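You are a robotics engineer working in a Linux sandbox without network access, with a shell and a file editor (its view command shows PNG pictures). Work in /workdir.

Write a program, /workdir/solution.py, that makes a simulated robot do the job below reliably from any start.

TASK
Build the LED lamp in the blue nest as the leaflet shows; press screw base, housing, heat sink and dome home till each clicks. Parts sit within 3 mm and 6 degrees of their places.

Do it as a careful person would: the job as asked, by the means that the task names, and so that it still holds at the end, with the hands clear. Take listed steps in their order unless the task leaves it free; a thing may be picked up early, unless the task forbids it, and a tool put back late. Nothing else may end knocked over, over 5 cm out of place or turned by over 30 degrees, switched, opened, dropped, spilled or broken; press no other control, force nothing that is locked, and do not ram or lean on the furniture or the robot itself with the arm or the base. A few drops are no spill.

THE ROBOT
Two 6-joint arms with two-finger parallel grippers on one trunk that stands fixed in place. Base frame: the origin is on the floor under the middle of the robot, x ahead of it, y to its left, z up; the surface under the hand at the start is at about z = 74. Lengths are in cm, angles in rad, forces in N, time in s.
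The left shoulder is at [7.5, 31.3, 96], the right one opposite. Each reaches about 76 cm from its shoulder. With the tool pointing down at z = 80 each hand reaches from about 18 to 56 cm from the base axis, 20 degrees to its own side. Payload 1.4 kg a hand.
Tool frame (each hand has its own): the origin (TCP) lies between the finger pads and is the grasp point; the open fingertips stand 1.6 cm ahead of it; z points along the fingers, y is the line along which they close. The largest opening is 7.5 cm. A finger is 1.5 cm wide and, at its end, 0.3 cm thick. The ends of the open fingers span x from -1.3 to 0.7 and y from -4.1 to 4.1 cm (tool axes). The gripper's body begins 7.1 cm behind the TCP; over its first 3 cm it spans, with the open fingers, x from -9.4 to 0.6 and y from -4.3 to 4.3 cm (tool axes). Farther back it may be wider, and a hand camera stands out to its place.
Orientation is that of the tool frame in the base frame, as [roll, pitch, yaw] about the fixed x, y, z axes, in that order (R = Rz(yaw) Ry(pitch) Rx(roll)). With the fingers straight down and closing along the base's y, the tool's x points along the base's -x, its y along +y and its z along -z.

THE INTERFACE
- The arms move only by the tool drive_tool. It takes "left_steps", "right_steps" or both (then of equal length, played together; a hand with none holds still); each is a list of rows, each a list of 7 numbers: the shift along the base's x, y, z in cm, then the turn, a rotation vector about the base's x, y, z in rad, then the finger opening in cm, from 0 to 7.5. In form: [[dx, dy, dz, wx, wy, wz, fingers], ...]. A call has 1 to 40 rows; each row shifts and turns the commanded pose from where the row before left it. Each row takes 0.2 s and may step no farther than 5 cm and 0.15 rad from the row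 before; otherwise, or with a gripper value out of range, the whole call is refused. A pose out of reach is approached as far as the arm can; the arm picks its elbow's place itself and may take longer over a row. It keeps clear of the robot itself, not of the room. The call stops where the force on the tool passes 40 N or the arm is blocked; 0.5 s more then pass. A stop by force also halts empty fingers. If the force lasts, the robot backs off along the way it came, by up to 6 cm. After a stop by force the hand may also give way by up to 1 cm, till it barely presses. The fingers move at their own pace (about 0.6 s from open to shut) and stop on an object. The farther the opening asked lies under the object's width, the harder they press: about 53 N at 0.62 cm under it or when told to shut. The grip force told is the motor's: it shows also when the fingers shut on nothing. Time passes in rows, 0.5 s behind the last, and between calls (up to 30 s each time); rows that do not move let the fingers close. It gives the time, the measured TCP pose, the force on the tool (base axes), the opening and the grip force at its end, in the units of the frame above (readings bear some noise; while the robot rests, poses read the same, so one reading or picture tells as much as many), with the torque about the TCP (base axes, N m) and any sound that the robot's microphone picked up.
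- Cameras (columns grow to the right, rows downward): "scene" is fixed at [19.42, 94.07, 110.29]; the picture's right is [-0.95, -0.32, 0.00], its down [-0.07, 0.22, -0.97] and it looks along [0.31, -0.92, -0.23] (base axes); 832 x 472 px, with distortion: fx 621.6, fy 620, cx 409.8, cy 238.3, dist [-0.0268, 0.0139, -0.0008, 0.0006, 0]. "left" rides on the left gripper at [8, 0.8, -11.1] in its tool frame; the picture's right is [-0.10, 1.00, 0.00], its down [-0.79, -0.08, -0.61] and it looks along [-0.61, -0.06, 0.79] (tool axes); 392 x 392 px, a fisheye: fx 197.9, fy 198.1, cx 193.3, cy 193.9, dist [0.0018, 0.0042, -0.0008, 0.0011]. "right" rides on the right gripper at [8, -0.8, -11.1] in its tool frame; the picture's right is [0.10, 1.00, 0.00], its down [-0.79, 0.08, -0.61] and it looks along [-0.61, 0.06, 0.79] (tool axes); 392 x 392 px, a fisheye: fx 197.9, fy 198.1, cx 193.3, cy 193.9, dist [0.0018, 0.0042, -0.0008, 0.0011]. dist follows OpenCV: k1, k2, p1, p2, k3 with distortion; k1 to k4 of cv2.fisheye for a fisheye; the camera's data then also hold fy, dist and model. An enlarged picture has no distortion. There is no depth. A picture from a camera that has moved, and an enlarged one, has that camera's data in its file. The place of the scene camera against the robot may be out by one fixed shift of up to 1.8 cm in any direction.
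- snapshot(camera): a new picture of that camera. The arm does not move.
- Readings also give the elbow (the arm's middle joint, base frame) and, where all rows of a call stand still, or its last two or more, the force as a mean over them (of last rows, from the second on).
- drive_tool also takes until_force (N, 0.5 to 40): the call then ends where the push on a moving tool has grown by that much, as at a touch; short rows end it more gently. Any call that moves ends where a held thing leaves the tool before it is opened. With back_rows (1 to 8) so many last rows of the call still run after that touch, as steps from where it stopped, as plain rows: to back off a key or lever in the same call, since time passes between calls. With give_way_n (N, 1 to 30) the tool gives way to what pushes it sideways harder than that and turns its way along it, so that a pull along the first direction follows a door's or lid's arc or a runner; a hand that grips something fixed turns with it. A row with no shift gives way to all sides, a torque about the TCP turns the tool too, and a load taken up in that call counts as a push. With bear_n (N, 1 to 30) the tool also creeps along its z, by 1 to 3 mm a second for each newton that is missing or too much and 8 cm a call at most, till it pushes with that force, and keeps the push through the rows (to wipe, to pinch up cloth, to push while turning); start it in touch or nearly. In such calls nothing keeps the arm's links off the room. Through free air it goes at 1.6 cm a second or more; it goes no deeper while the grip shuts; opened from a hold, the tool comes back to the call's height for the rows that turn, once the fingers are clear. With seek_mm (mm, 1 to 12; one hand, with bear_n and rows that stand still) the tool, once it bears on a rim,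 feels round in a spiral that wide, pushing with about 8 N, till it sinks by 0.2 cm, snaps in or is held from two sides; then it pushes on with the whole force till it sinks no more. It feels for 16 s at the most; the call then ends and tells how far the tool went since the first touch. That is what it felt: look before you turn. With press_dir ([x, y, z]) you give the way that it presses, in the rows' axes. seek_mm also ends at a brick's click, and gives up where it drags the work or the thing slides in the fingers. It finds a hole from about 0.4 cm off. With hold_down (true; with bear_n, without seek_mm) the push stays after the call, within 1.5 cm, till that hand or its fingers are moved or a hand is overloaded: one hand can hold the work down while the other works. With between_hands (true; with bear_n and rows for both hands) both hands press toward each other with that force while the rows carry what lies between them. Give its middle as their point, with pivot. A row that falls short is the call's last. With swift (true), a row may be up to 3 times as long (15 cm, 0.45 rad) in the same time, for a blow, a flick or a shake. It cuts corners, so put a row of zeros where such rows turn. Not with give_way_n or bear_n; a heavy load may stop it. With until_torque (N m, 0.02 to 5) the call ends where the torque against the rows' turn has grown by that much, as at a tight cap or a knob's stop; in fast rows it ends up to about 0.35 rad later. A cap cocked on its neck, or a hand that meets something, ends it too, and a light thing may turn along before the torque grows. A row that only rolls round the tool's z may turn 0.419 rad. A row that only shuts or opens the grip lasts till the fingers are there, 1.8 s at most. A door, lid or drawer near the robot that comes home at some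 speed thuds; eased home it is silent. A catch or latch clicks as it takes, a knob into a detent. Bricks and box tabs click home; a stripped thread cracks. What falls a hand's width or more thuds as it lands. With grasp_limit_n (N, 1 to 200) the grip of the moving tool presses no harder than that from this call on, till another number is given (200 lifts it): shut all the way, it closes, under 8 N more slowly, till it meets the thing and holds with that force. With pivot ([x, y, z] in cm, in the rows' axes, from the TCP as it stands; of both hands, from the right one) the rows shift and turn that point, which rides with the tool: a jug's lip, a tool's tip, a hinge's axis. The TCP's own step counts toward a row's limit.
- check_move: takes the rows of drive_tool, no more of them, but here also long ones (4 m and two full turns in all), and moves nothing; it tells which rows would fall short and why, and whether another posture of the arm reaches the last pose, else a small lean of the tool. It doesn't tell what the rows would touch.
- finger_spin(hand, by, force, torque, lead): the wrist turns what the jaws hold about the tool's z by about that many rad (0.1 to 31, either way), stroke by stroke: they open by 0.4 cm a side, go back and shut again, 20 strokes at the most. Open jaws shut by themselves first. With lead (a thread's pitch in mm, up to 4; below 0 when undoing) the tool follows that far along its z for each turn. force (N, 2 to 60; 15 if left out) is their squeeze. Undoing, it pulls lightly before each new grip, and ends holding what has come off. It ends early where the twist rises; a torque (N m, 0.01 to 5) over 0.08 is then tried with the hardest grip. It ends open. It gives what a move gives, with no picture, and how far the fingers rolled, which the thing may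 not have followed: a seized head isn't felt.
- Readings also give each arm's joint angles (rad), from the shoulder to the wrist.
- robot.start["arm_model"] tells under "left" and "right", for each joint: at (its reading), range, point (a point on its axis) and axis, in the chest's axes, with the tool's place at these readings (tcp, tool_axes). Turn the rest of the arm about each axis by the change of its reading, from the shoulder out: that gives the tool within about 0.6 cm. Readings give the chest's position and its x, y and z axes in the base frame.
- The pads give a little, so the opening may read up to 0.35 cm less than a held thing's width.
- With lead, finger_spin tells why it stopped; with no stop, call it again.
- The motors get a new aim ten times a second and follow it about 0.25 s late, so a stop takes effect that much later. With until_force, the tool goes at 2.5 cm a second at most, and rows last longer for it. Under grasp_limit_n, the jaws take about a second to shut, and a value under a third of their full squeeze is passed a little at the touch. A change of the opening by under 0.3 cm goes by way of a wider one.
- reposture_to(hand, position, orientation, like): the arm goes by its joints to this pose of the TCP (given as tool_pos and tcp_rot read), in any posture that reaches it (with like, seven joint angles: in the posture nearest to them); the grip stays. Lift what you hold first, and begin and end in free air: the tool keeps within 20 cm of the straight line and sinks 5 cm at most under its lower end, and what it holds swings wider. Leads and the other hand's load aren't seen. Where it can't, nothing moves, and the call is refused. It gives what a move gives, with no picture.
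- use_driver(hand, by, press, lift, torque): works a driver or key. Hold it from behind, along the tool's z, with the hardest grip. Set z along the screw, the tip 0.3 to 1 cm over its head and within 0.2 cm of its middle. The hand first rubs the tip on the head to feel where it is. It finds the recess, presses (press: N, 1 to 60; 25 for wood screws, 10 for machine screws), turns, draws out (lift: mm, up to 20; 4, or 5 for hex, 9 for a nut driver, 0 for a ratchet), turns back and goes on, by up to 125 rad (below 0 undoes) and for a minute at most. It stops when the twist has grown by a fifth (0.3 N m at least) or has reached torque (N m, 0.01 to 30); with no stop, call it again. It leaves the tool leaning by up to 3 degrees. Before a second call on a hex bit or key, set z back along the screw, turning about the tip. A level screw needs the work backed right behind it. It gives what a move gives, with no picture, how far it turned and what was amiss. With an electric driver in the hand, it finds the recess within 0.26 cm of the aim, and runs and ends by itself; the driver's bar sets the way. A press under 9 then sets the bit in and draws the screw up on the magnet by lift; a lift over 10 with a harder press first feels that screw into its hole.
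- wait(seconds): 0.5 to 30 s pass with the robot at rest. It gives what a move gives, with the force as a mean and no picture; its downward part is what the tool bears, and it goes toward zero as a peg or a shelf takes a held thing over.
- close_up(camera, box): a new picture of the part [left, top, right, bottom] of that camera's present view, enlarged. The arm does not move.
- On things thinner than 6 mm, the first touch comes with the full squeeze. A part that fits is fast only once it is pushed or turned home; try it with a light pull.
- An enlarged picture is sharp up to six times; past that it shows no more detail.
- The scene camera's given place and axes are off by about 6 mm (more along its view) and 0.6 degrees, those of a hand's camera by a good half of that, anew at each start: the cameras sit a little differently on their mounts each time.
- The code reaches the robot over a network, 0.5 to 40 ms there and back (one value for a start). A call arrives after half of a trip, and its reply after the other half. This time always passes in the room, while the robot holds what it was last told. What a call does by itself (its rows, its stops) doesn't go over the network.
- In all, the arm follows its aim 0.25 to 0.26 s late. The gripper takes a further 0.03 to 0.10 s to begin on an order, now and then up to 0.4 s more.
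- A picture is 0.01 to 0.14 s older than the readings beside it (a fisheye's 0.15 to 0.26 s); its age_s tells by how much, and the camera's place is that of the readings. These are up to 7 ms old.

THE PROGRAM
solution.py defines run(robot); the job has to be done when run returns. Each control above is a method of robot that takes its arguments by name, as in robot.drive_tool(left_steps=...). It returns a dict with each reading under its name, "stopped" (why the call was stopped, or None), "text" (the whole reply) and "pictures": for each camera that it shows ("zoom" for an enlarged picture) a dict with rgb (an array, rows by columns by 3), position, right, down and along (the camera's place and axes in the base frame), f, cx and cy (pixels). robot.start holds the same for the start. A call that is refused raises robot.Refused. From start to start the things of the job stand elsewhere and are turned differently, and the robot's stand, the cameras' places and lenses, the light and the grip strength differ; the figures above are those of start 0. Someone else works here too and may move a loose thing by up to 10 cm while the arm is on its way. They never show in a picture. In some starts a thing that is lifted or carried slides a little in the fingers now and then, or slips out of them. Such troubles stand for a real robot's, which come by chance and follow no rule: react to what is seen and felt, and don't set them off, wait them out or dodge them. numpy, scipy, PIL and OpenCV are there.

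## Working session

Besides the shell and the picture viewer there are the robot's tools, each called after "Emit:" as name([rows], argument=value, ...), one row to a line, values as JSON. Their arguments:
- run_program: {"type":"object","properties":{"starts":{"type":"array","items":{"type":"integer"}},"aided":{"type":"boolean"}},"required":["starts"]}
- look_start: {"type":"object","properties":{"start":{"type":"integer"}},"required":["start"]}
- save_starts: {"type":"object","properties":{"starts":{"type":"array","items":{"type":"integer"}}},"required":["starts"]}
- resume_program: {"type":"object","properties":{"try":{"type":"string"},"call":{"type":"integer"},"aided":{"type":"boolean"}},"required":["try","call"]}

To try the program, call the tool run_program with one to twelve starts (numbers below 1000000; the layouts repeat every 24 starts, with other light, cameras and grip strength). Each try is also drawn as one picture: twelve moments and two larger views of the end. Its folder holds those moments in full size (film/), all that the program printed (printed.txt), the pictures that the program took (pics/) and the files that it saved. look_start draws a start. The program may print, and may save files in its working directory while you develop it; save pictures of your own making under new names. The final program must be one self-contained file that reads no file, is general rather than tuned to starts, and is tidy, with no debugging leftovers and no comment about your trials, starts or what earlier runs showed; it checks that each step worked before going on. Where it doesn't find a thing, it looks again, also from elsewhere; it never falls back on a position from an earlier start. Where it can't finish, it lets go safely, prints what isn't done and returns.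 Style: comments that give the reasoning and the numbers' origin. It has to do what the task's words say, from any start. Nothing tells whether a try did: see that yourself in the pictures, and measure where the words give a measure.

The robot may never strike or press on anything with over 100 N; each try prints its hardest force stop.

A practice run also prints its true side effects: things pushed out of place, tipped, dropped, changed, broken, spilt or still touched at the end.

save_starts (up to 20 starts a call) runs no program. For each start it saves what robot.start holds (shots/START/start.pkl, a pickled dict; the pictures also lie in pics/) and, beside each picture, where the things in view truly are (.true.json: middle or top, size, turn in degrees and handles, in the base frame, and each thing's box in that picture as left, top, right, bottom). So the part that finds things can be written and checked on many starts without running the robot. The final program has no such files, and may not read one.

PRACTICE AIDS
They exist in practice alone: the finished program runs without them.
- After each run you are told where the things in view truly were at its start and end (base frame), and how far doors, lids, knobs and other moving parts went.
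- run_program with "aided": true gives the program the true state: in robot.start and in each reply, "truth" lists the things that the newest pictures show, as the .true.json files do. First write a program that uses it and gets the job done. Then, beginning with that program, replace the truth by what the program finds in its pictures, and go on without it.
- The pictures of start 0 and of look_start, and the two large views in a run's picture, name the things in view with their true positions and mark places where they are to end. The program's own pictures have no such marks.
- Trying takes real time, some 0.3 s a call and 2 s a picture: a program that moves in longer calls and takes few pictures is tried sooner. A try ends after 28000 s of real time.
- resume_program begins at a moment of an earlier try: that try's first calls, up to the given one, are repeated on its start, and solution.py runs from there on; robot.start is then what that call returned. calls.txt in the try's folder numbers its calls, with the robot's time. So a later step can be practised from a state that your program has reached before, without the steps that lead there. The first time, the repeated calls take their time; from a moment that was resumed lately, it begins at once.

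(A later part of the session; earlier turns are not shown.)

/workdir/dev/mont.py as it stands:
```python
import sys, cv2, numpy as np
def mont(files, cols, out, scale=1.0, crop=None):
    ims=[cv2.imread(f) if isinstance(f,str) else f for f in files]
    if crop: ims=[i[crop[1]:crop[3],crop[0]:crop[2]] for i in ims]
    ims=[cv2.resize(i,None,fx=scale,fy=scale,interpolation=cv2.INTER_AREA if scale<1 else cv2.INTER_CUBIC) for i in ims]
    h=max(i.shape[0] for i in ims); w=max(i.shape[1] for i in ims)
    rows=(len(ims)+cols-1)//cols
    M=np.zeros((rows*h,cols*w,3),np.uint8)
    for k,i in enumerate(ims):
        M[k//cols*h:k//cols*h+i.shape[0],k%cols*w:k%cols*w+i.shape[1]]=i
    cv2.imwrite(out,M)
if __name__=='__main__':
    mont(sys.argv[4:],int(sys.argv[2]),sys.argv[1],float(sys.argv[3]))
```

```bash
cd /workdir; cat dev/src/4_find.py dev/src/5_job.py
```

```text
# ---------------------------------------------------------------- recognising things


def spots_on_table(view, camera, hands, test):
    """Where patches that pass the colour test lie on the table, the clearest first."""
    per_cm = 4
    x, y = (np.arange(low - 8, high + 8, 1 / per_cm) for low, high in WORK_AREA)
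    points = np.stack(np.broadcast_arrays(x[:, None], y[None, :], TABLE + 2.0), axis=-1)
    pixels = view.pixels(apply(inverse(camera), points))
    rays = unit(points - camera[:3, 3]).reshape(-1, 3)
    hidden = ~view.holds(pixels)
    for hand in hands:
        hidden |= np.isfinite(hand.depth(camera[:3, 3], rays)).reshape(hidden.shape)

    def disc(cm):
        return cv2.getStructuringElement(cv2.MORPH_ELLIPSE, (cm * per_cm + 1,) * 2)

    mask = (test(view.colours(pixels)) & ~hidden).astype(np.uint8)
    # Whatever is over 11 cm wide is furniture: the leaflet, a bin, the floor.
    furniture = cv2.morphologyEx(mask, cv2.MORPH_OPEN, disc(11))
    mask[cv2.dilate(furniture | hidden.astype(np.uint8), disc(2)) > 0] = 0
    near, wide = (cv2.GaussianBlur(mask.astype(np.float32), (0, 0), cm * per_cm) for cm in (1.3, 4))
    score = near - wide
    score[[0, -1]] = score[:, [0, -1]] = 1
    peaks = (score >= cv2.dilate(score, disc(6))) & (score > 0.05)
    for axis, (low, high) in enumerate(WORK_AREA):
        peaks &= (points[..., axis] > low) & (points[..., axis] < high)
    return points[peaks][np.argsort(-score[peaks])] - 2 * UP


def has_colours(kind, view, camera, T, hands):
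    """Whether the picture shows this kind's colours at the right places."""
    for points, test, share in kind.marks:
        points = apply(T, points)
        pixels = view.pixels(apply(inverse(camera), points))
        sight = points - camera[:3, 3]
        clear = view.holds(pixels)
        for hand in hands:
            clear &= hand.depth(camera[:3, 3], unit(sight)) > np.linalg.norm(sight, axis=1)
        if clear.sum() < 4 or test(view.colours(pixels[clear])).mean() < share:
            return False
    return True


def edge_score(view, camera, thing, others):
    """How well the picture's edges run along the thing's, in place and in direction (0 to 1)."""
    _, _, pixels, normals = visible_edges(view, camera, thing, [thing, *others])
    if len(pixels) < 20:
        return 0.0
    offset, _, across = match_edges(view, pixels, normals, 1.2)
    _, _, along = match_edges(view, pixels, normals[:, ::-1] * (1, -1), 1.2)
    return float(np.mean((np.abs(offset) < 1.2) & (across > 0.2) & (across > along)))


def recognise(kind, view, camera, guesses, others, reach):
    """Look for a thing near the guessed poses. Gives (score, pose); the score is 0 if it is not there."""
    _, T = search(view, camera, [Node(guess, kind.solids) for guess in guesses], others, reach)
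    # Slide it along the line of sight, back to the height at which it stands.
    middle = apply(T, kind.height / 2 * UP)
    sight = middle - camera[:3, 3]
    T = pose(sight * np.clip((guesses[0] - T)[2, 3] / sight[2], -0.25, 0.25)) @ T
    thing = Node(T, kind.solids, 1.0, (0.02, 0.02, 0.15 if kind.keyed else 0))
    fit([(view, Node(camera))], [thing, *others], 0.25)
    if not has_colours(kind, view, camera, thing.T, others):
        return 0.0, thing.T
    return edge_score(view, camera, thing, others), thing.T


RIB_TURNS = np.radians(np.arange(0, 180, 2))


def rib_evidence(view, camera, sleeve, hands):
    """For each of RIB_TURNS, how much of the shading in the sleeve's mouth its ribs explain.

    The ribs are black on black, too faint for edges. So each turn is drawn, and the picture
    is fitted with one brightness for each face of a rib over a smoothly shaded wall.
    """
    x, y = np.mgrid[-0.84:0.85:0.03, -0.84:0.85:0.03].reshape(2, -1)
    mouth = np.c_[x, y, np.full_like(x, SLEEVE.height)][np.hypot(x, y) < 0.84]
    points = apply(sleeve, mouth)
    pixels = view.pixels(apply(inverse(camera), points))
    sight = points - camera[:3, 3]
    eye = apply(inverse(sleeve), camera[:3, 3])
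    rays = unit(mouth - eye)
    through = np.linalg.norm((eye - rays * eye[2] / rays[:, 2:])[:, :2], axis=1) < 1.0
    keep = view.holds(pixels) & ~through
    for hand in hands:
        keep &= hand.depth(camera[:3, 3], unit(sight)) > np.linalg.norm(sight, axis=1)
    if keep.sum() < 800:
        return np.zeros(len(RIB_TURNS))
    grey = view.colours(pixels[keep], cv2.GaussianBlur(view.rgb.mean(axis=2), (0, 0), 1.0))
    (x, y, _), rays = mouth[keep].T, rays[keep]
    smooth = np.linalg.qr(np.array([x ** i * y ** j for i in range(5) for j in range(5 - i)]).T)[0]
    grey = grey - smooth @ (smooth.T @ grey)
    evidence = []
    for angle in RIB_TURNS:
        R = turn(angle * UP)
        hits = [rib.hit(eye @ R, rays @ R) for rib in RIBS]
        far = np.array([hit[0] for hit in hits])
        first = np.minimum(far.min(axis=0), 1e3)
        inside = np.linalg.norm((eye + rays * first[:, None])[:, :2], axis=1) < 0.895
        faces = np.array([inside & (depth == first) & (face == k)
                          for rib, (depth, face) in zip(RIBS, hits)
                          for k in np.flatnonzero(rib.faces[:, 2] > 0.1)], float).T
        faces -= smooth @ (smooth.T @ faces)
        # The sloping tops catch the light: they can only be brighter than the wall.
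        lit = np.maximum(faces.T @ grey, 0)
        evidence.append(np.sum(lit ** 2 / (np.sum(faces ** 2, axis=0) + 3)) / (grey @ grey))
    return np.array(evidence)
# ---------------------------------------------------------------- the job


def grip_on(part, yaw, tilt):
    """The tool's pose in the part's frame: pads on its axis, fingertips at their height."""
    axes = tool_axes(yaw, tilt)
    lowest = min((axes @ (x, 0, 1.55))[2] for x in (-0.5, 0.65))
    return pose(np.r_[-(axes @ PAD)[:2], part.tips - lowest], axes)


def upright(T):
    return pose(T[:3, 3]) @ spun(heading(T))


def clicked(reply):
    return "click" in reply["text"].lower()


class Job:
    def __init__(self, robot):
        readings = dict(robot.start)
        self.arms = [Arm(robot, side, readings) for side in ("left", "right")]
        self.where = {}  # the last seen pose of each kind
        self.done = []

    def other(self, arm):
        return self.arms[arm is self.arms[0]]

    def hands(self):
        return [arm.hand() for arm in self.arms]

    def node(self, kind, shift=0.0, tilt=0.0, show=True):
        return Node(self.where[kind], kind.solids, shift, np.array([1, 1, kind.keyed]) * tilt, show)

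    # ------------------------------------------------------------ getting about

    def park(self, arm):
        """Draw a hand back to its own side, out of the other's way."""
        self.travel(arm, pose((30, 33 * arm.sign, TABLE + 22), tool_axes(-0.3 * arm.sign, 0.4)))

    def travel(self, arm, goal, hanging=1.8):
        """Go up, across and down, with all that hangs under the TCP clear of parts and lamp."""
        start = arm.tool
        if np.linalg.norm(difference(goal, start) * (1, 1, 1, 10, 10, 10)) < 1.5:
            return
        way = np.linspace(start[:2, 3], goal[:2, 3], 20)
        top = TABLE + ON_HOLDER[BOARD][2, 3] + BOARD.height
        if self.done and np.linalg.norm(way - self.where[NEST][:2, 3], axis=1).min() < 18:
            top = max(top, *(self.where[part][2, 3] + part.height for part in self.done))
        level = top + hanging + 2.0
        if start[2, 3] < level - 0.7:
            arm.go(raised(start, level - start[2, 3]), 1.5)
        if goal[2, 3] < level - 0.7:
            arm.go(raised(goal, level - goal[2, 3]))
        arm.go(goal)

    def room(self, points, but):
        """The least distance of these points from everything on the table except one part."""
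        posts = [(self.where[kind][:3, 3], kind.radius, kind.height)
                 for kind in PARTS if kind in self.where and kind is not but]
        posts += [(self.where[NEST][:3, 3], 2.4, NEST.height)]
        posts += [(apply(self.where[NEST], (x, y, 0)), 2.4, 1.0) for x in (-3.5, 0, 3.5) for y in (-2, 2)]
        if HOLDER in self.where:
            posts += [(apply(self.where[HOLDER], (5.4, 0, 0)), 2.0, 2.0)]
        gaps = [np.maximum(np.linalg.norm(points[:, :2] - foot[:2], axis=1) - radius,
                           points[:, 2] - foot[2] - height).min() for foot, radius, height in posts]
        # The robot's own stand ends at x = 15.3, 12 cm over the table.
        return min(*gaps, np.maximum(points[:, 0] - 16.0, points[:, 2] - TABLE - 13).min())

    # ------------------------------------------------------------ finding things

    def calibrate_mount(self, arm):
        """Find where the camera sits on its hand, from the outline of the open fingers."""
        outline = np.array(FINGER_OUTLINE) + (0, arm.opening / 2, 0)
        sides = [outline, outline * (1, -1, 1)]
        fingers = Node(np.eye(4), [Wire(side) for side in sides])
        view = arm.close_up(apply(arm.tool, np.vstack(sides) * (1, 1.15, 1)))
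        _, T = search(view, arm.mount, [fingers], reach=1.0, grain=0.06)
        camera = Node(inverse(T) @ arm.mount, shift=0.4, tilt=0.003)
        fit([(view, camera)], [fingers], 0.15)
        if camera.quality > 0.6 and np.linalg.norm((camera.T - arm.mount)[:3, 3]) < 1.3:
            arm.mount = camera.T
            return True
        return False

    def sight_nest(self, arm, reach=2.0):
        """Correct an arm's drift by the nest, which is screwed down. Tells whether it was seen."""
        view = arm.close_up(apply(self.where[NEST], np.vstack([ring(7.2, 0), ring(3.5, 4.5)])))
        nest = self.node(NEST)
        others = self.hands() + [self.node(kind, show=False) for kind in PARTS if kind in self.where]
        guesses = [Node(nest.T @ spun(a), NEST.solids) for a in (0, -0.05, 0.05)]
        _, T = search(view, arm.camera, guesses, others, reach)
        camera = Node(nest.T @ inverse(T) @ arm.camera, shift=1.5, tilt=0.06)
        fit([(view, camera)], [nest, *others], 0.35)
        if camera.quality > 0.55:
            arm.camera_is_at(camera.T)
        return camera.quality > 0.55

    def find_nest(self, arm, overview):
        """Find the nest by its blue. It stands level on the table, which shows how the camera leans."""
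        spots = spots_on_table(overview, arm.camera, self.hands(), is_blue)
        for spot in sorted(spots[:4], key=lambda s: s[0]):  # the leaflet's blue lies farther off
            view = arm.close_up(spot + NEST.bounds(2))
            guesses = [Node(pose(spot) @ spun(a), NEST.solids) for a in np.radians(range(-180, 0, 5))]
            _, T = search(view, arm.camera, guesses, self.hands(), 2.5, 0.2)
            nest = Node(T, NEST.solids, 4.0, 0.1)
            fit([(view, Node(arm.camera))], [nest, *self.hands()], 0.5)
            if nest.quality < 0.6 or not has_colours(NEST, view, arm.camera, nest.T, self.hands()):
                continue
            if NEST not in self.where:
                eye = arm.tool[:3, 3]
                level = pose(eye, turn(np.cross(nest.T[:3, 2], UP))) @ pose(-eye) @ nest.T
                self.where[NEST] = upright(raised(level, TABLE - level[2, 3]))
            same = min((self.where[NEST] @ spun(a) for a in (0, np.pi)),
                       key=lambda T: abs(wrapped(heading(T) - heading(nest.T))))
            arm.camera_is_at(same @ inverse(nest.T) @ arm.camera)
            return True
        return False

    def identify(self, arm, spot):
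        """Which part stands at this spot, as (score, part, pose)."""
        view = arm.close_up(spot + np.vstack([ring(5, 0), ring(4, 5)]))
        results = []
        for part in PARTS:
            if part is not BOARD and part not in self.done:
                foot = pose(spot) @ pose(UP * ON_HOLDER[part][2, 3] if part in ON_HOLDER else 0)
                turns = np.radians(range(0, 180, 15)) if part.keyed else [0]
                score, T = recognise(part, view, arm.camera, [foot @ spun(a) for a in turns],
                                     self.hands(), 3.0)
                # A wrong part only fits when it is put too near or too far, off the table.
                results.append((score * (abs((T - foot)[2, 3]) < 1.5), part, T))
        return max(results, key=lambda result: result[0])

    def find_holder(self, arm):
        """The diode board lies along the holder, at one end or the other."""
        diodes = upright(self.where[DIODES])
        view = arm.close_up(apply(diodes, ring(13, -1)))
        guesses = [diodes @ spun(a) @ inverse(ON_HOLDER[DIODES]) for a in np.radians(range(0, 360, 4))]
        score, T = recognise(HOLDER, view, arm.camera, guesses, self.hands(), 0.8)
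        if score > 0.4:
            self.where[HOLDER] = upright(T)
            if BOARD not in self.done:
                self.where[BOARD] = upright(T) @ ON_HOLDER[BOARD]

    def survey(self, wanted):
        """Look over the table, from one place after another, until the wanted parts are found."""
        for part in wanted:
            self.where.pop(part, None)
        scores = {}
        # (x, y to the arm's own side, height, yaw toward the middle, tilt) of the hand
        for x, y, height, yaw, tilt in ((36, 14, 26, 0.2, 0.3), (30, 16, 21, 0.3, 0.0),
                                        (44, 26, 22, 0.0, 0.35), (44, 6, 22, 0.7, 0.45)):
            for arm in self.arms:
                self.park(self.other(arm))
                self.travel(arm, pose((x, y * arm.sign, TABLE + height), tool_axes(-yaw * arm.sign, tilt)))
                overview = arm.snapshot()
                if not self.find_nest(arm, overview) and NEST not in self.where:
                    continue
                spots = spots_on_table(overview, arm.camera, self.hands(), lambda rgb: ~is_green(rgb))
                for spot in spots[:16]:
                    known = [NEST] + [part for part in scores if scores[part] > 0.75]
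                    if any(np.linalg.norm(spot[:2] - self.where[k][:2, 3]) < 3.5 for k in known):
                        continue
                    score, part, T = self.identify(arm, spot)
                    if score > scores.get(part, 0.55):
                        scores[part], self.where[part] = score, T
                        if part is DIODES:
                            self.find_holder(arm)
                if all(part in self.where for part in wanted):
                    return

    def sight_part(self, arm, part, reach):
        """See where a part stands, from close by. Gives the picture, or None if it is not there."""
        expected = self.where[part]
        view = arm.close_up(apply(expected, part.bounds(reach)))
        others = self.hands()
        if part is BOARD:
            others.append(Node(expected @ inverse(ON_HOLDER[BOARD]), HOLDER.solids, show=False))
        score, T = recognise(part, view, arm.camera, [expected], others, reach)
        if score < 0.45:
            return None
        self.where[part] = T
        return view

    def read_ribs(self, evidence):
        """Turn the sleeve's frame to its slot, if one turn clearly explains the pictures best."""
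        best = RIB_TURNS[evidence.argmax()]
        rivals = evidence[np.abs(wrapped(RIB_TURNS - best, np.pi)) > 0.25]
        if evidence.max() < 1.5 * rivals.max() + 0.03:
            return False
        self.where[SLEEVE] = self.where[SLEEVE] @ spun(wrapped(best, np.pi))
        return True

    # ------------------------------------------------------------ picking

    def seat_of(self, part):
        return self.where[part.on] @ pose(part.seat * UP)

    def plan(self, part, keyed):
        """The easiest way to take a part and bring it home: (arm, grip, its turn on the seat)."""
        here, seat = upright(self.where[part]), upright(self.seat_of(part))
        options = []
        for arm in self.arms:
            take, put = arm.bearing(here[:3, 3]), arm.bearing(seat[:3, 3])
            yaws = [0, np.pi] if part.keyed else take - heading(here) + np.radians(range(-90, 91, 10))
            for yaw in yaws:
                ends = [0, np.pi] if keyed else [put - heading(seat) - yaw]
                for end in ends:
                    twists = wrapped(np.array([heading(here) + yaw - take, heading(seat) + end + yaw - put]))
                    for tilt in np.radians([10, 20, 27, 33, 39, 45]):
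                        cost = (twists ** 2 @ (1, 1.5) + 12 * (tilt - 0.5) ** 2
                                + arm.stretch(here[:3, 3]) / 20)
                        options.append((cost, arm, grip_on(part, yaw, tilt), end))
        options.sort(key=lambda option: option[0])
        hand = hand_points(min(part.width + 1.8, 7.5))
        for room, margin in ((1.2, 0.12), (0.6, 0.06), (0.2, 0.0)):
            for _, arm, grip, end in options:
                take, put = here @ grip, seat @ spun(end) @ grip
                if self.room(apply(take, hand), part) > room and all(
                        arm.reaches(T, margin) for T in
                        (raised(put, part.entry + 3), raised(take, 7), take, put)):
                    return arm, grip, end
        raise Trouble(f"no way to reach the {part.name}")

    def approach(self, part):
        """Bring an open hand over the part and see it there. Gives the plan for it."""
        keyed, evidence = part.keyed, 0.0
        for attempt in range(8):
            if part not in self.where:
                self.survey([part])
            if part not in self.where:
                raise Trouble(f"the {part.name} is nowhere to be seen")
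            arm, grip, end = self.plan(part, keyed)
            self.park(self.other(arm))
            before = upright(self.where[part])
            hover = part.height - part.tips + (5.0 if part is SLEEVE and not keyed else 2.5)
            if arm.opening < 7:
                arm.set_fingers(7.5)
            self.travel(arm, raised(before @ grip, hover))
            view = self.sight_part(arm, part, 3.0)
            if view is None:
                del self.where[part]
                keyed, evidence = part.keyed, 0.0
            elif part is SLEEVE and not keyed:
                view = self.sight_part(arm, part, 0.5) or view
                evidence = evidence + rib_evidence(view, arm.camera, self.where[part], self.hands())
                keyed = self.read_ribs(evidence)
            else:
                return arm, grip, end
        raise Trouble(f"the {part.name} could not be made out")

    def pick(self, part):
        arm, grip, end = self.approach(part)
        arm.set_fingers(part.width + 1.8)
        steering = Steering(arm)
        height = part.height - part.tips + 0.7
        for _ in range(12):
            steering.toward(raised(upright(self.where[part]) @ grip, height), 0.04, 1.0)
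            before = self.where[part]
            if self.sight_part(arm, part, 0.8) is None:
                arm.go(raised(arm.tool, 4))
                raise Trouble(f"lost sight of the {part.name}")
            # The part stands still, so what seems its shift is the arm's error.
            arm.drift[:3] -= (self.where[part] - before)[:3, 3]
            self.where[part] = pose(before[:3, 3], self.where[part][:3, :3])
            error = difference(upright(self.where[part]) @ grip, arm.tool)
            aside = np.linalg.norm(error[:2])
            if aside < 0.09 and abs(error[2]) < 0.1:
                break
            if aside < 0.35:
                height = 0.0 if -error[2] < 0.9 else 0.5
        arm.set_fingers(max(part.width - 0.7, 0), rows=6, grasp_limit_n=part.squeeze)
        arm.set_fingers(0, rows=1)
        held = inverse(arm.tool) @ self.where[part]
        self.check_grip(arm, part)
        arm.go(raised(arm.tool, 2.5), 0.5)
        self.check_grip(arm, part)
        return arm, held, end

    def check_grip(self, arm, part):
        # The pads give, so the opening reads up to 0.35 cm under the width.
        if not max(part.width - 0.45, 0.02) < arm.opening < part.width + 0.25:
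            raise Trouble(f"the {part.name} is not in the fingers")

    # ------------------------------------------------------------ placing

    def post_watcher(self, watcher, tool, height):
        """Put the free hand where its camera sees the lamp square to the working hand's view."""
        facing = heading(tool) + np.pi
        for angle in np.radians([85, 70, 100, 55]):
            yaw = facing - watcher.sign * angle
            place = np.r_[self.where[NEST][:2, 3] - 14.5 * np.array([np.cos(yaw), np.sin(yaw)]), height]
            T = pose(place, tool_axes(yaw, 0.55))
            if watcher.reaches(T) and self.room(apply(T, hand_points(7.5)), None) > 1.5:
                break
        if watcher.opening < 7:
            watcher.set_fingers(7.5)
        self.travel(watcher, T)
        if not self.sight_nest(watcher, 3.0) and not self.find_nest(watcher, watcher.snapshot()):
            raise Trouble("the nest is not to be seen")

    def measure(self, arm, part, held, reach=0.0):
        """See the held part and the lamp with both cameras. Gives the part's pose in the hand."""
        watcher = self.other(arm)
        self.where[part] = arm.tool @ held
        points = np.vstack([apply(self.where[part], part.bounds(0.4 + reach)),
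                            apply(self.seat_of(part), ring(max(part.radius, 2.5), min(part.entry, 3.2) - 0.8))])
        own, side = arm.close_up(points), watcher.close_up(points)
        lamp = [self.node(NEST)] + [self.node(kind, 0.03, 0.01) for kind in self.done]
        others = lamp + self.hands()
        if reach:
            _, self.where[part] = search(own, arm.camera, [self.node(part)], others, reach, 0.06)
        thing = self.node(part, 0.3, 0.05)
        camera = Node(arm.camera, shift=0.15, tilt=0.001)
        fit([(own, camera), (side, Node(watcher.camera, shift=0.03))], [thing, *others], 0.3 if reach else 0.15)
        if thing.quality < 0.45:
            raise Trouble(f"the {part.name} is not to be seen in the hand")
        arm.camera_is_at(camera.T)
        self.where[part] = thing.T
        for kind, node in zip(self.done, lamp[1:]):
            self.where[kind] = node.T
        return inverse(arm.tool) @ thing.T

    def offset(self, part):
        """The part's pose on its seat, without such turns about its axis as do not matter."""
        T = inverse(self.seat_of(part)) @ self.where[part]
        spare = heading(T) - (wrapped(heading(T), np.pi) if part.keyed or part is SLEEVE else 0)
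        return T @ spun(-spare)

    def tool_for(self, arm, part, height):
        """The tool's pose that puts the held part square over its seat, at this height."""
        offset, seat = self.offset(part), self.seat_of(part)
        twist = turn_vector(offset[:3, :3])
        # The wrist's friction swallows turns under half a degree; the fits allow them.
        keep = twist if np.linalg.norm(twist) < 0.012 else 0.2 * twist
        return seat @ pose(height * UP, turn(keep)) @ inverse(offset) @ inverse(seat) @ arm.tool

    def place(self, arm, part, held, end):
        hanging = np.linalg.norm(held[:3, 3])
        top = max(self.where[kind][2, 3] + kind.height for kind in [NEST] + self.done)
        seat = upright(self.seat_of(part)) @ spun(end)
        over = raised(seat, top + 1.5 - seat[2, 3]) @ inverse(held)
        self.travel(arm, over, hanging)
        self.check_grip(arm, part)
        self.where[part] = arm.tool @ held
        self.post_watcher(self.other(arm), over, max(top + 3, TABLE + 11))
        if not self.sight_nest(arm, 3.0):
            raise Trouble("the nest is not to be seen")
        held = self.measure(arm, part, held, 0.8)
        steering = Steering(arm)
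        steering.toward(self.tool_for(arm, part, self.offset(part)[2, 3] - 0.5))
        self.where[part] = arm.tool @ held
        self.sight_nest(arm, 0.6)
        stalled, last = 0, np.inf
        for _ in range(40):
            self.check_grip(arm, part)
            held = self.measure(arm, part, held)
            offset = self.offset(part)
            aside, height = np.linalg.norm(offset[:2, 3]), offset[2, 3]
            gap = height - part.entry
            inside = gap < -0.2
            stalled = stalled + 1 if gap < 0.1 and last - height < 0.04 else 0
            last = height
            if inside and (height < 0.08 or stalled >= 2):
                break
            if inside:
                goal = max(height - 0.6, -0.05)
            elif gap < 0.35 and aside < 0.06:
                goal = height - 0.3
            else:
                goal = min(height, part.entry + max(0.2, 2 * aside, 0.4 * gap))
            if clicked(steering.toward(self.tool_for(arm, part, goal), pace=0.25)):
                return held, True
        else:
            raise Trouble(f"the {part.name} does not go in")
        if part.clicks:
            for _ in range(10):
                reply = arm.step(np.r_[-0.3 * UP, 0, 0, 0], 0.15)
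                held = self.measure(arm, part, held, 0.3)
                if clicked(reply) or reply["stopped"]:
                    return held, clicked(reply)
        return held, False

    def release(self, arm, part):
        sunk = (arm.read - arm.aim)[2, 3]
        if sunk > 0.3:
            arm.step(np.r_[(sunk - 0.2) * UP, 0, 0, 0], 0.4)
        arm.set_fingers(part.width + 1.5, rows=5)
        arm.go(raised(arm.tool, part.height - part.tips + 2.0), 0.8)

    def inspect(self, arm, part):
        arm.set_fingers(7.5)
        self.sight_nest(arm, 0.8)
        self.measure(arm, part, inverse(arm.tool) @ self.where[part], 0.4)

    def build(self):
        for arm in self.arms:
            self.park(arm)
            self.calibrate_mount(arm)
        self.survey(PARTS)
        for part in PARTS:
            arm, held, end = self.pick(part)
            held, click = self.place(arm, part, held, end)
            self.release(arm, part)
            self.inspect(arm, part)
            if not part.keyed and part is not SLEEVE:
                self.where[part] = self.seat_of(part) @ self.offset(part)
            self.done.append(part)
            self.park(self.other(arm))
        for arm in self.arms:
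            self.park(arm)


def run(robot):
    Job(robot).build()
```

```bash
cd /workdir; cat dev/debug.py dev/build.sh dev/show.py dev/tools.py
```

```text
"""Practice wrapper: logs what lamp.py does to log.txt and its fits to fits.pkl."""
import lamp, pickle, time, traceback, copy, numpy as np, functools, os
from lamp import *
np.set_printoptions(precision=2,suppress=True,linewidth=200,floatmode='fixed')
class S: n=0; truth={}; t0=time.time(); job=None; depth=0; nfit=0; t=0; out=None; fits=None; npic=0
def log(*a):
    print(f'[{S.n} {S.t:.0f}s]',*a,file=S.out,flush=True)
def deg(x): return np.degrees(x)
def ps(T): return f'{T[:3,3]} lean{deg(T[:2,2])} yaw{deg(heading(T)):.1f}'
def tr(k):
    t=S.truth.get(k.name)
    return f"TRUE {t['centre'][:2]} z{t['foot_top_z'][0]} tilt{t['tilt']} yaw{t['yaw']}" if t else ''
class Proxy:
    def __init__(s,r): s.r=r; s.start=r.start; s.Refused=r.Refused; s.note(r.start)
    def note(s,rep):
        for t in rep.get('truth') or []: S.truth[t['name']]=t
        S.t=rep.get('t',S.t)
        for p in (rep.get('pictures') or {}).values():
            S.npic+=1; p['id']=S.npic
            cv2.imwrite(f'v/{S.npic}.jpg',np.asarray(p['rgb'])[:,:,::-1],[cv2.IMWRITE_JPEG_QUALITY,95,cv2.IMWRITE_JPEG_SAMPLING_FACTOR,cv2.IMWRITE_JPEG_SAMPLING_FACTOR_444])
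    def __getattr__(s,n):
        def f(**kw):
            rep=getattr(s.r,n)(**kw); S.n+=1; s.note(rep)
            if n not in('close_up','snapshot'):
                ex=[l for l in rep['text'].split('\n') if not l.startswith(('t:','left','right','chest'))]
                if ex or rep['stopped']: log('REPLY',n,rep['stopped'],ex,[k for k in rep if not k.startswith(('t','left','right','chest','pict','stopped'))])
            return rep
        return f
def wrap(obj,name,after=None,before=None):
    if not hasattr(obj,name): return
    f=getattr(obj,name)
    @functools.wraps(f)
    def g(*a,**k):
        if before: before(*a,**k)
        r=f(*a,**k)
        if after: after(r,*a,**k)
        return r
    setattr(obj,name,g)
def light(v):
    w=copy.copy(v); w.rgb=None; w.__dict__.pop('fields',None); return w
def install():
    def vinit(r,v,p): v.id=p.get('id')
    wrap(View,'__init__',vinit)
    def afit(r,shots,things,*a,**k):
        S.nfit+=1; pickle.dump((S.nfit,S.n,[(light(v),c) for v,c in shots],things,a,dict(S.truth)),S.fits); S.fits.flush()
        S.q=' '.join(f'{t.quality:.2f}' for t in things if t.show)
    wrap(lamp,'fit',afit)
    J=Job
    wrap(Trouble,'__init__',lambda r,s,*a:(log('TROUBLE',*a),print(f'[{S.n}] TROUBLE',*a)))
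    wrap(J,'calibrate_mount',lambda r,j,a:log('mount',a.side,r,a.mount[:3,3],f'f{S.nfit}',S.q))
    wrap(J,'sight_nest',lambda r,j,a,*x:log('sight_nest',a.side,r,a.drift[:3],deg(a.drift[3:]),f'f{S.nfit}',S.q))
    wrap(J,'find_nest',lambda r,j,a,*x:log('find_nest',a.side,r,a.drift[:3],deg(a.drift[3:]),ps(j.where[NEST]) if r else '',f'f{S.nfit}',S.q))
    S.rec=[]
    wrap(lamp,'recognise',lambda r,k,*a,**kw:S.rec.append(f'{k.name.split()[0][:3]}{k.name.split()[-1][:2]}:{r[0]:.2f}/{r[1][2,3]:.1f}'))
    wrap(J,'identify',lambda r,j,a,s,*x:log('identify',s[:2],f'{r[0]:.2f}',r[1].name,r[2][:3,3],tr(r[1]) if r[0]>.5 else '',f'f{S.nfit}',*S.rec),lambda *a:S.rec.clear())
    wrap(J,'find_holder',lambda r,j,a,*x:log('holder',S.rec[-1],ps(j.where[HOLDER]) if HOLDER in j.where else None,tr(HOLDER),f'f{S.nfit}'))
    wrap(J,'sight_part',lambda r,j,a,p,*x:log('sight',S.rec[-1],r is not None,ps(j.where[p]),'tool',a.tool[:3,3],tr(p),f'f{S.nfit}'))
    def arib(r,v,c,s,h):
        b=RIB_TURNS[r.argmax()]; riv=r[np.abs(wrapped(RIB_TURNS-b,np.pi))>.25].max(); d=unit(c[:3,3]-s[:3,3]-4.4*UP)
        log(f'ribs v{v.id} yaw {deg(wrapped(b+heading(s),np.pi)):.0f} ev {r.max():.2f} rival {riv:.2f} elev {deg(np.arcsin(d[2])):.0f}',tr(SLEEVE))
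        with open('ribs.pkl','ab') as f: pickle.dump((light(v),c,s,h,S.truth.get('driver sleeve')),f)
    wrap(lamp,'rib_evidence',arib)
    wrap(J,'plan',lambda r,j,p,*x:log('PLAN',p.name,r[0].side,f'yaw {deg(wrapped(heading(j.where[p]@r[1])+np.pi)):.0f} tilt {180-deg(lean(r[1])):.0f} endyaw {deg(wrapped(heading(j.seat_of(p)@spun(r[2])@r[1])+np.pi)):.0f}'))
    def ames(r,j,a,p,*x,**k):
        o=j.offset(p); B=turn(a.bearing(a.tool[:3,3])*UP); d=(j.where[p]-j.seat_of(p))[:3,3]
        log('meas',(j.seat_of(p)[:3,:3]@(o[:3,3]*(1,1,0))@B)[:2],f'h{o[2,3]:.2f}','rot',deg(turn_vector(o[:3,:3])).round(1).tolist(),'lead',(a.aim-a.read)[:3,3]@B,'F',(a.force@B).round(0).tolist(),'held',r[:3,3],f'o{a.opening:.2f}',f'f{S.nfit}',S.q,tr(p))
    wrap(J,'measure',ames)
    wrap(J,'pick',lambda r,j,p:log('PICKED',p.name,r[0].opening,r[0].readings[r[0].side+'_finger_force']))
    wrap(J,'release',None,lambda j,a,p,*x:log('RELEASE',p.name))
    def ains(r,j,a,p,*x):
        o=j.offset(p); m=f'INSPECT {p.name} {r} off{o[:3,3]} rot{deg(turn_vector(o[:3,:3]))} {ps(inverse(j.where[NEST])@j.where[p])} {tr(p)}'
        log(m)
        with open('state.pkl','ab') as f: pickle.dump((S.n,p.name,{k.name:v for k,v in j.where.items()},[(x.mount,x.drift,x.aim,x.fingers) for x in j.arms]),f)
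    wrap(J,'inspect',ains)
    wrap(J,'__init__',lambda r,j,*a:setattr(S,'job',j))
def run(robot,mode):
    os.makedirs('v',exist_ok=True); cv2.setNumThreads(1)
    S.out=open('log.txt','w'); S.fits=open('fits.pkl','wb'); install(); S.t0=time.time(); c0=time.process_time()
    try:
        if mode=='full': lamp.run(Proxy(robot))
        else:
            import exps; getattr(exps,mode)(Proxy(robot))
    except Exception:
        log(traceback.format_exc()); print(traceback.format_exc()[-300:])
    print(f'real {time.time()-S.t0:.0f}s cpu {time.process_time()-c0:.0f}s done {len(S.job.done)}')
#!/bin/bash
# build.sh dev|final
cd /workdir/dev
python3 - <<'PY'
import glob
parts=[open(f).read().strip('\n') for f in sorted(glob.glob('src/*.py'))]
open('lamp.py','w').write(parts[0]+'\n\n'+'\n\n\n'.join(parts[1:])+'\n')
PY
python3 -c "import lamp" || exit 1
if [ "$1" = final ]; then cp lamp.py ../solution.py; else cat > ../solution.py <<PY
import os
os.environ['OMP_NUM_THREADS']=os.environ['OPENBLAS_NUM_THREADS']='1'
import sys; sys.path.insert(0,'/workdir/dev')
import debug
def run(robot): debug.run(robot,'${1:-full}')
PY
fi
"""show.py RUN fitnumbers... : overlays of logged fits"""
from tools import *
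def rundir(r): return glob.glob(f'/workdir/runs/{int(r):03d}_*')[0]
def records(r,name='fits.pkl'):
    with open(rundir(r)+'/'+name,'rb') as f:
        while True:
            try: yield pickle.load(f)
            except (EOFError,pickle.UnpicklingError): return
def fill(r,v):
    v.rgb=cv2.imread(f'{rundir(r)}/v/{v.id}.jpg')[:,:,::-1].astype(np.float32); v.fields={}; return v
def getfit(r,ns):
    out={}
    for rec in records(r):
        if rec[0] in ns:
            for v,c in rec[2]: fill(r,v)
            out[rec[0]]=rec
    return [out[n] for n in ns]
if __name__=='__main__':
    ims=[]; r=sys.argv[1]
    for a in sys.argv[2:]:
        if ':' in a: r,a=a.split(':')
        for n,call,shots,things,_,_ in getfit(r,[int(a)]):
            for v,c in shots:
                im=overlay(v,c,things,1.15); cv2.putText(im,f'{r} f{n} v{v.id}',(5,20),0,.6,(255,255,255),2); ims.append(im)
    mont(ims,min(4,len(ims)),'/tmp/m.png')
import json, glob, pickle, os, sys
from lamp import *
from mont import mont
np.set_printoptions(precision=2,suppress=True,linewidth=200)
def load(f):
    d=json.load(open(f[:-4]+'.json')); d['rgb']=cv2.imread(f)[:,:,::-1]
    return View(d)
def overlay(view,cam,things,scale=2,gain=1):
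    im=cv2.resize(np.clip(255*(view.rgb[:,:,::-1]/255)**(1/gain),0,255).astype(np.uint8),None,fx=scale,fy=scale,interpolation=cv2.INTER_CUBIC)
    cam=getattr(cam,'T',cam) if not isinstance(cam,np.ndarray) else cam
    for t in things:
        if not t.show: continue
        _,P,px,n=visible_edges(view,cam,t,things)
        if len(P)<3: continue
        off,w,cl=match_edges(view,px,n,1.2)
        for p,o,c in zip(px,off,cl):
            ok=abs(o)<1.2 and c>.15
            cv2.circle(im,tuple(np.round(((p+.5)*scale-.5)*16).astype(int)),int(10*scale),(0,255,255) if ok else (0,0,255),-1,cv2.LINE_AA,4)
    return im
def ground(view,px,z,cam=None):
    cam=view.read if cam is None else cam
    d=view.rays(np.array(px,float))@cam[:3,:3].T
    return cam[:3,3]+d*((z-cam[2,3])/d[...,2:])
```

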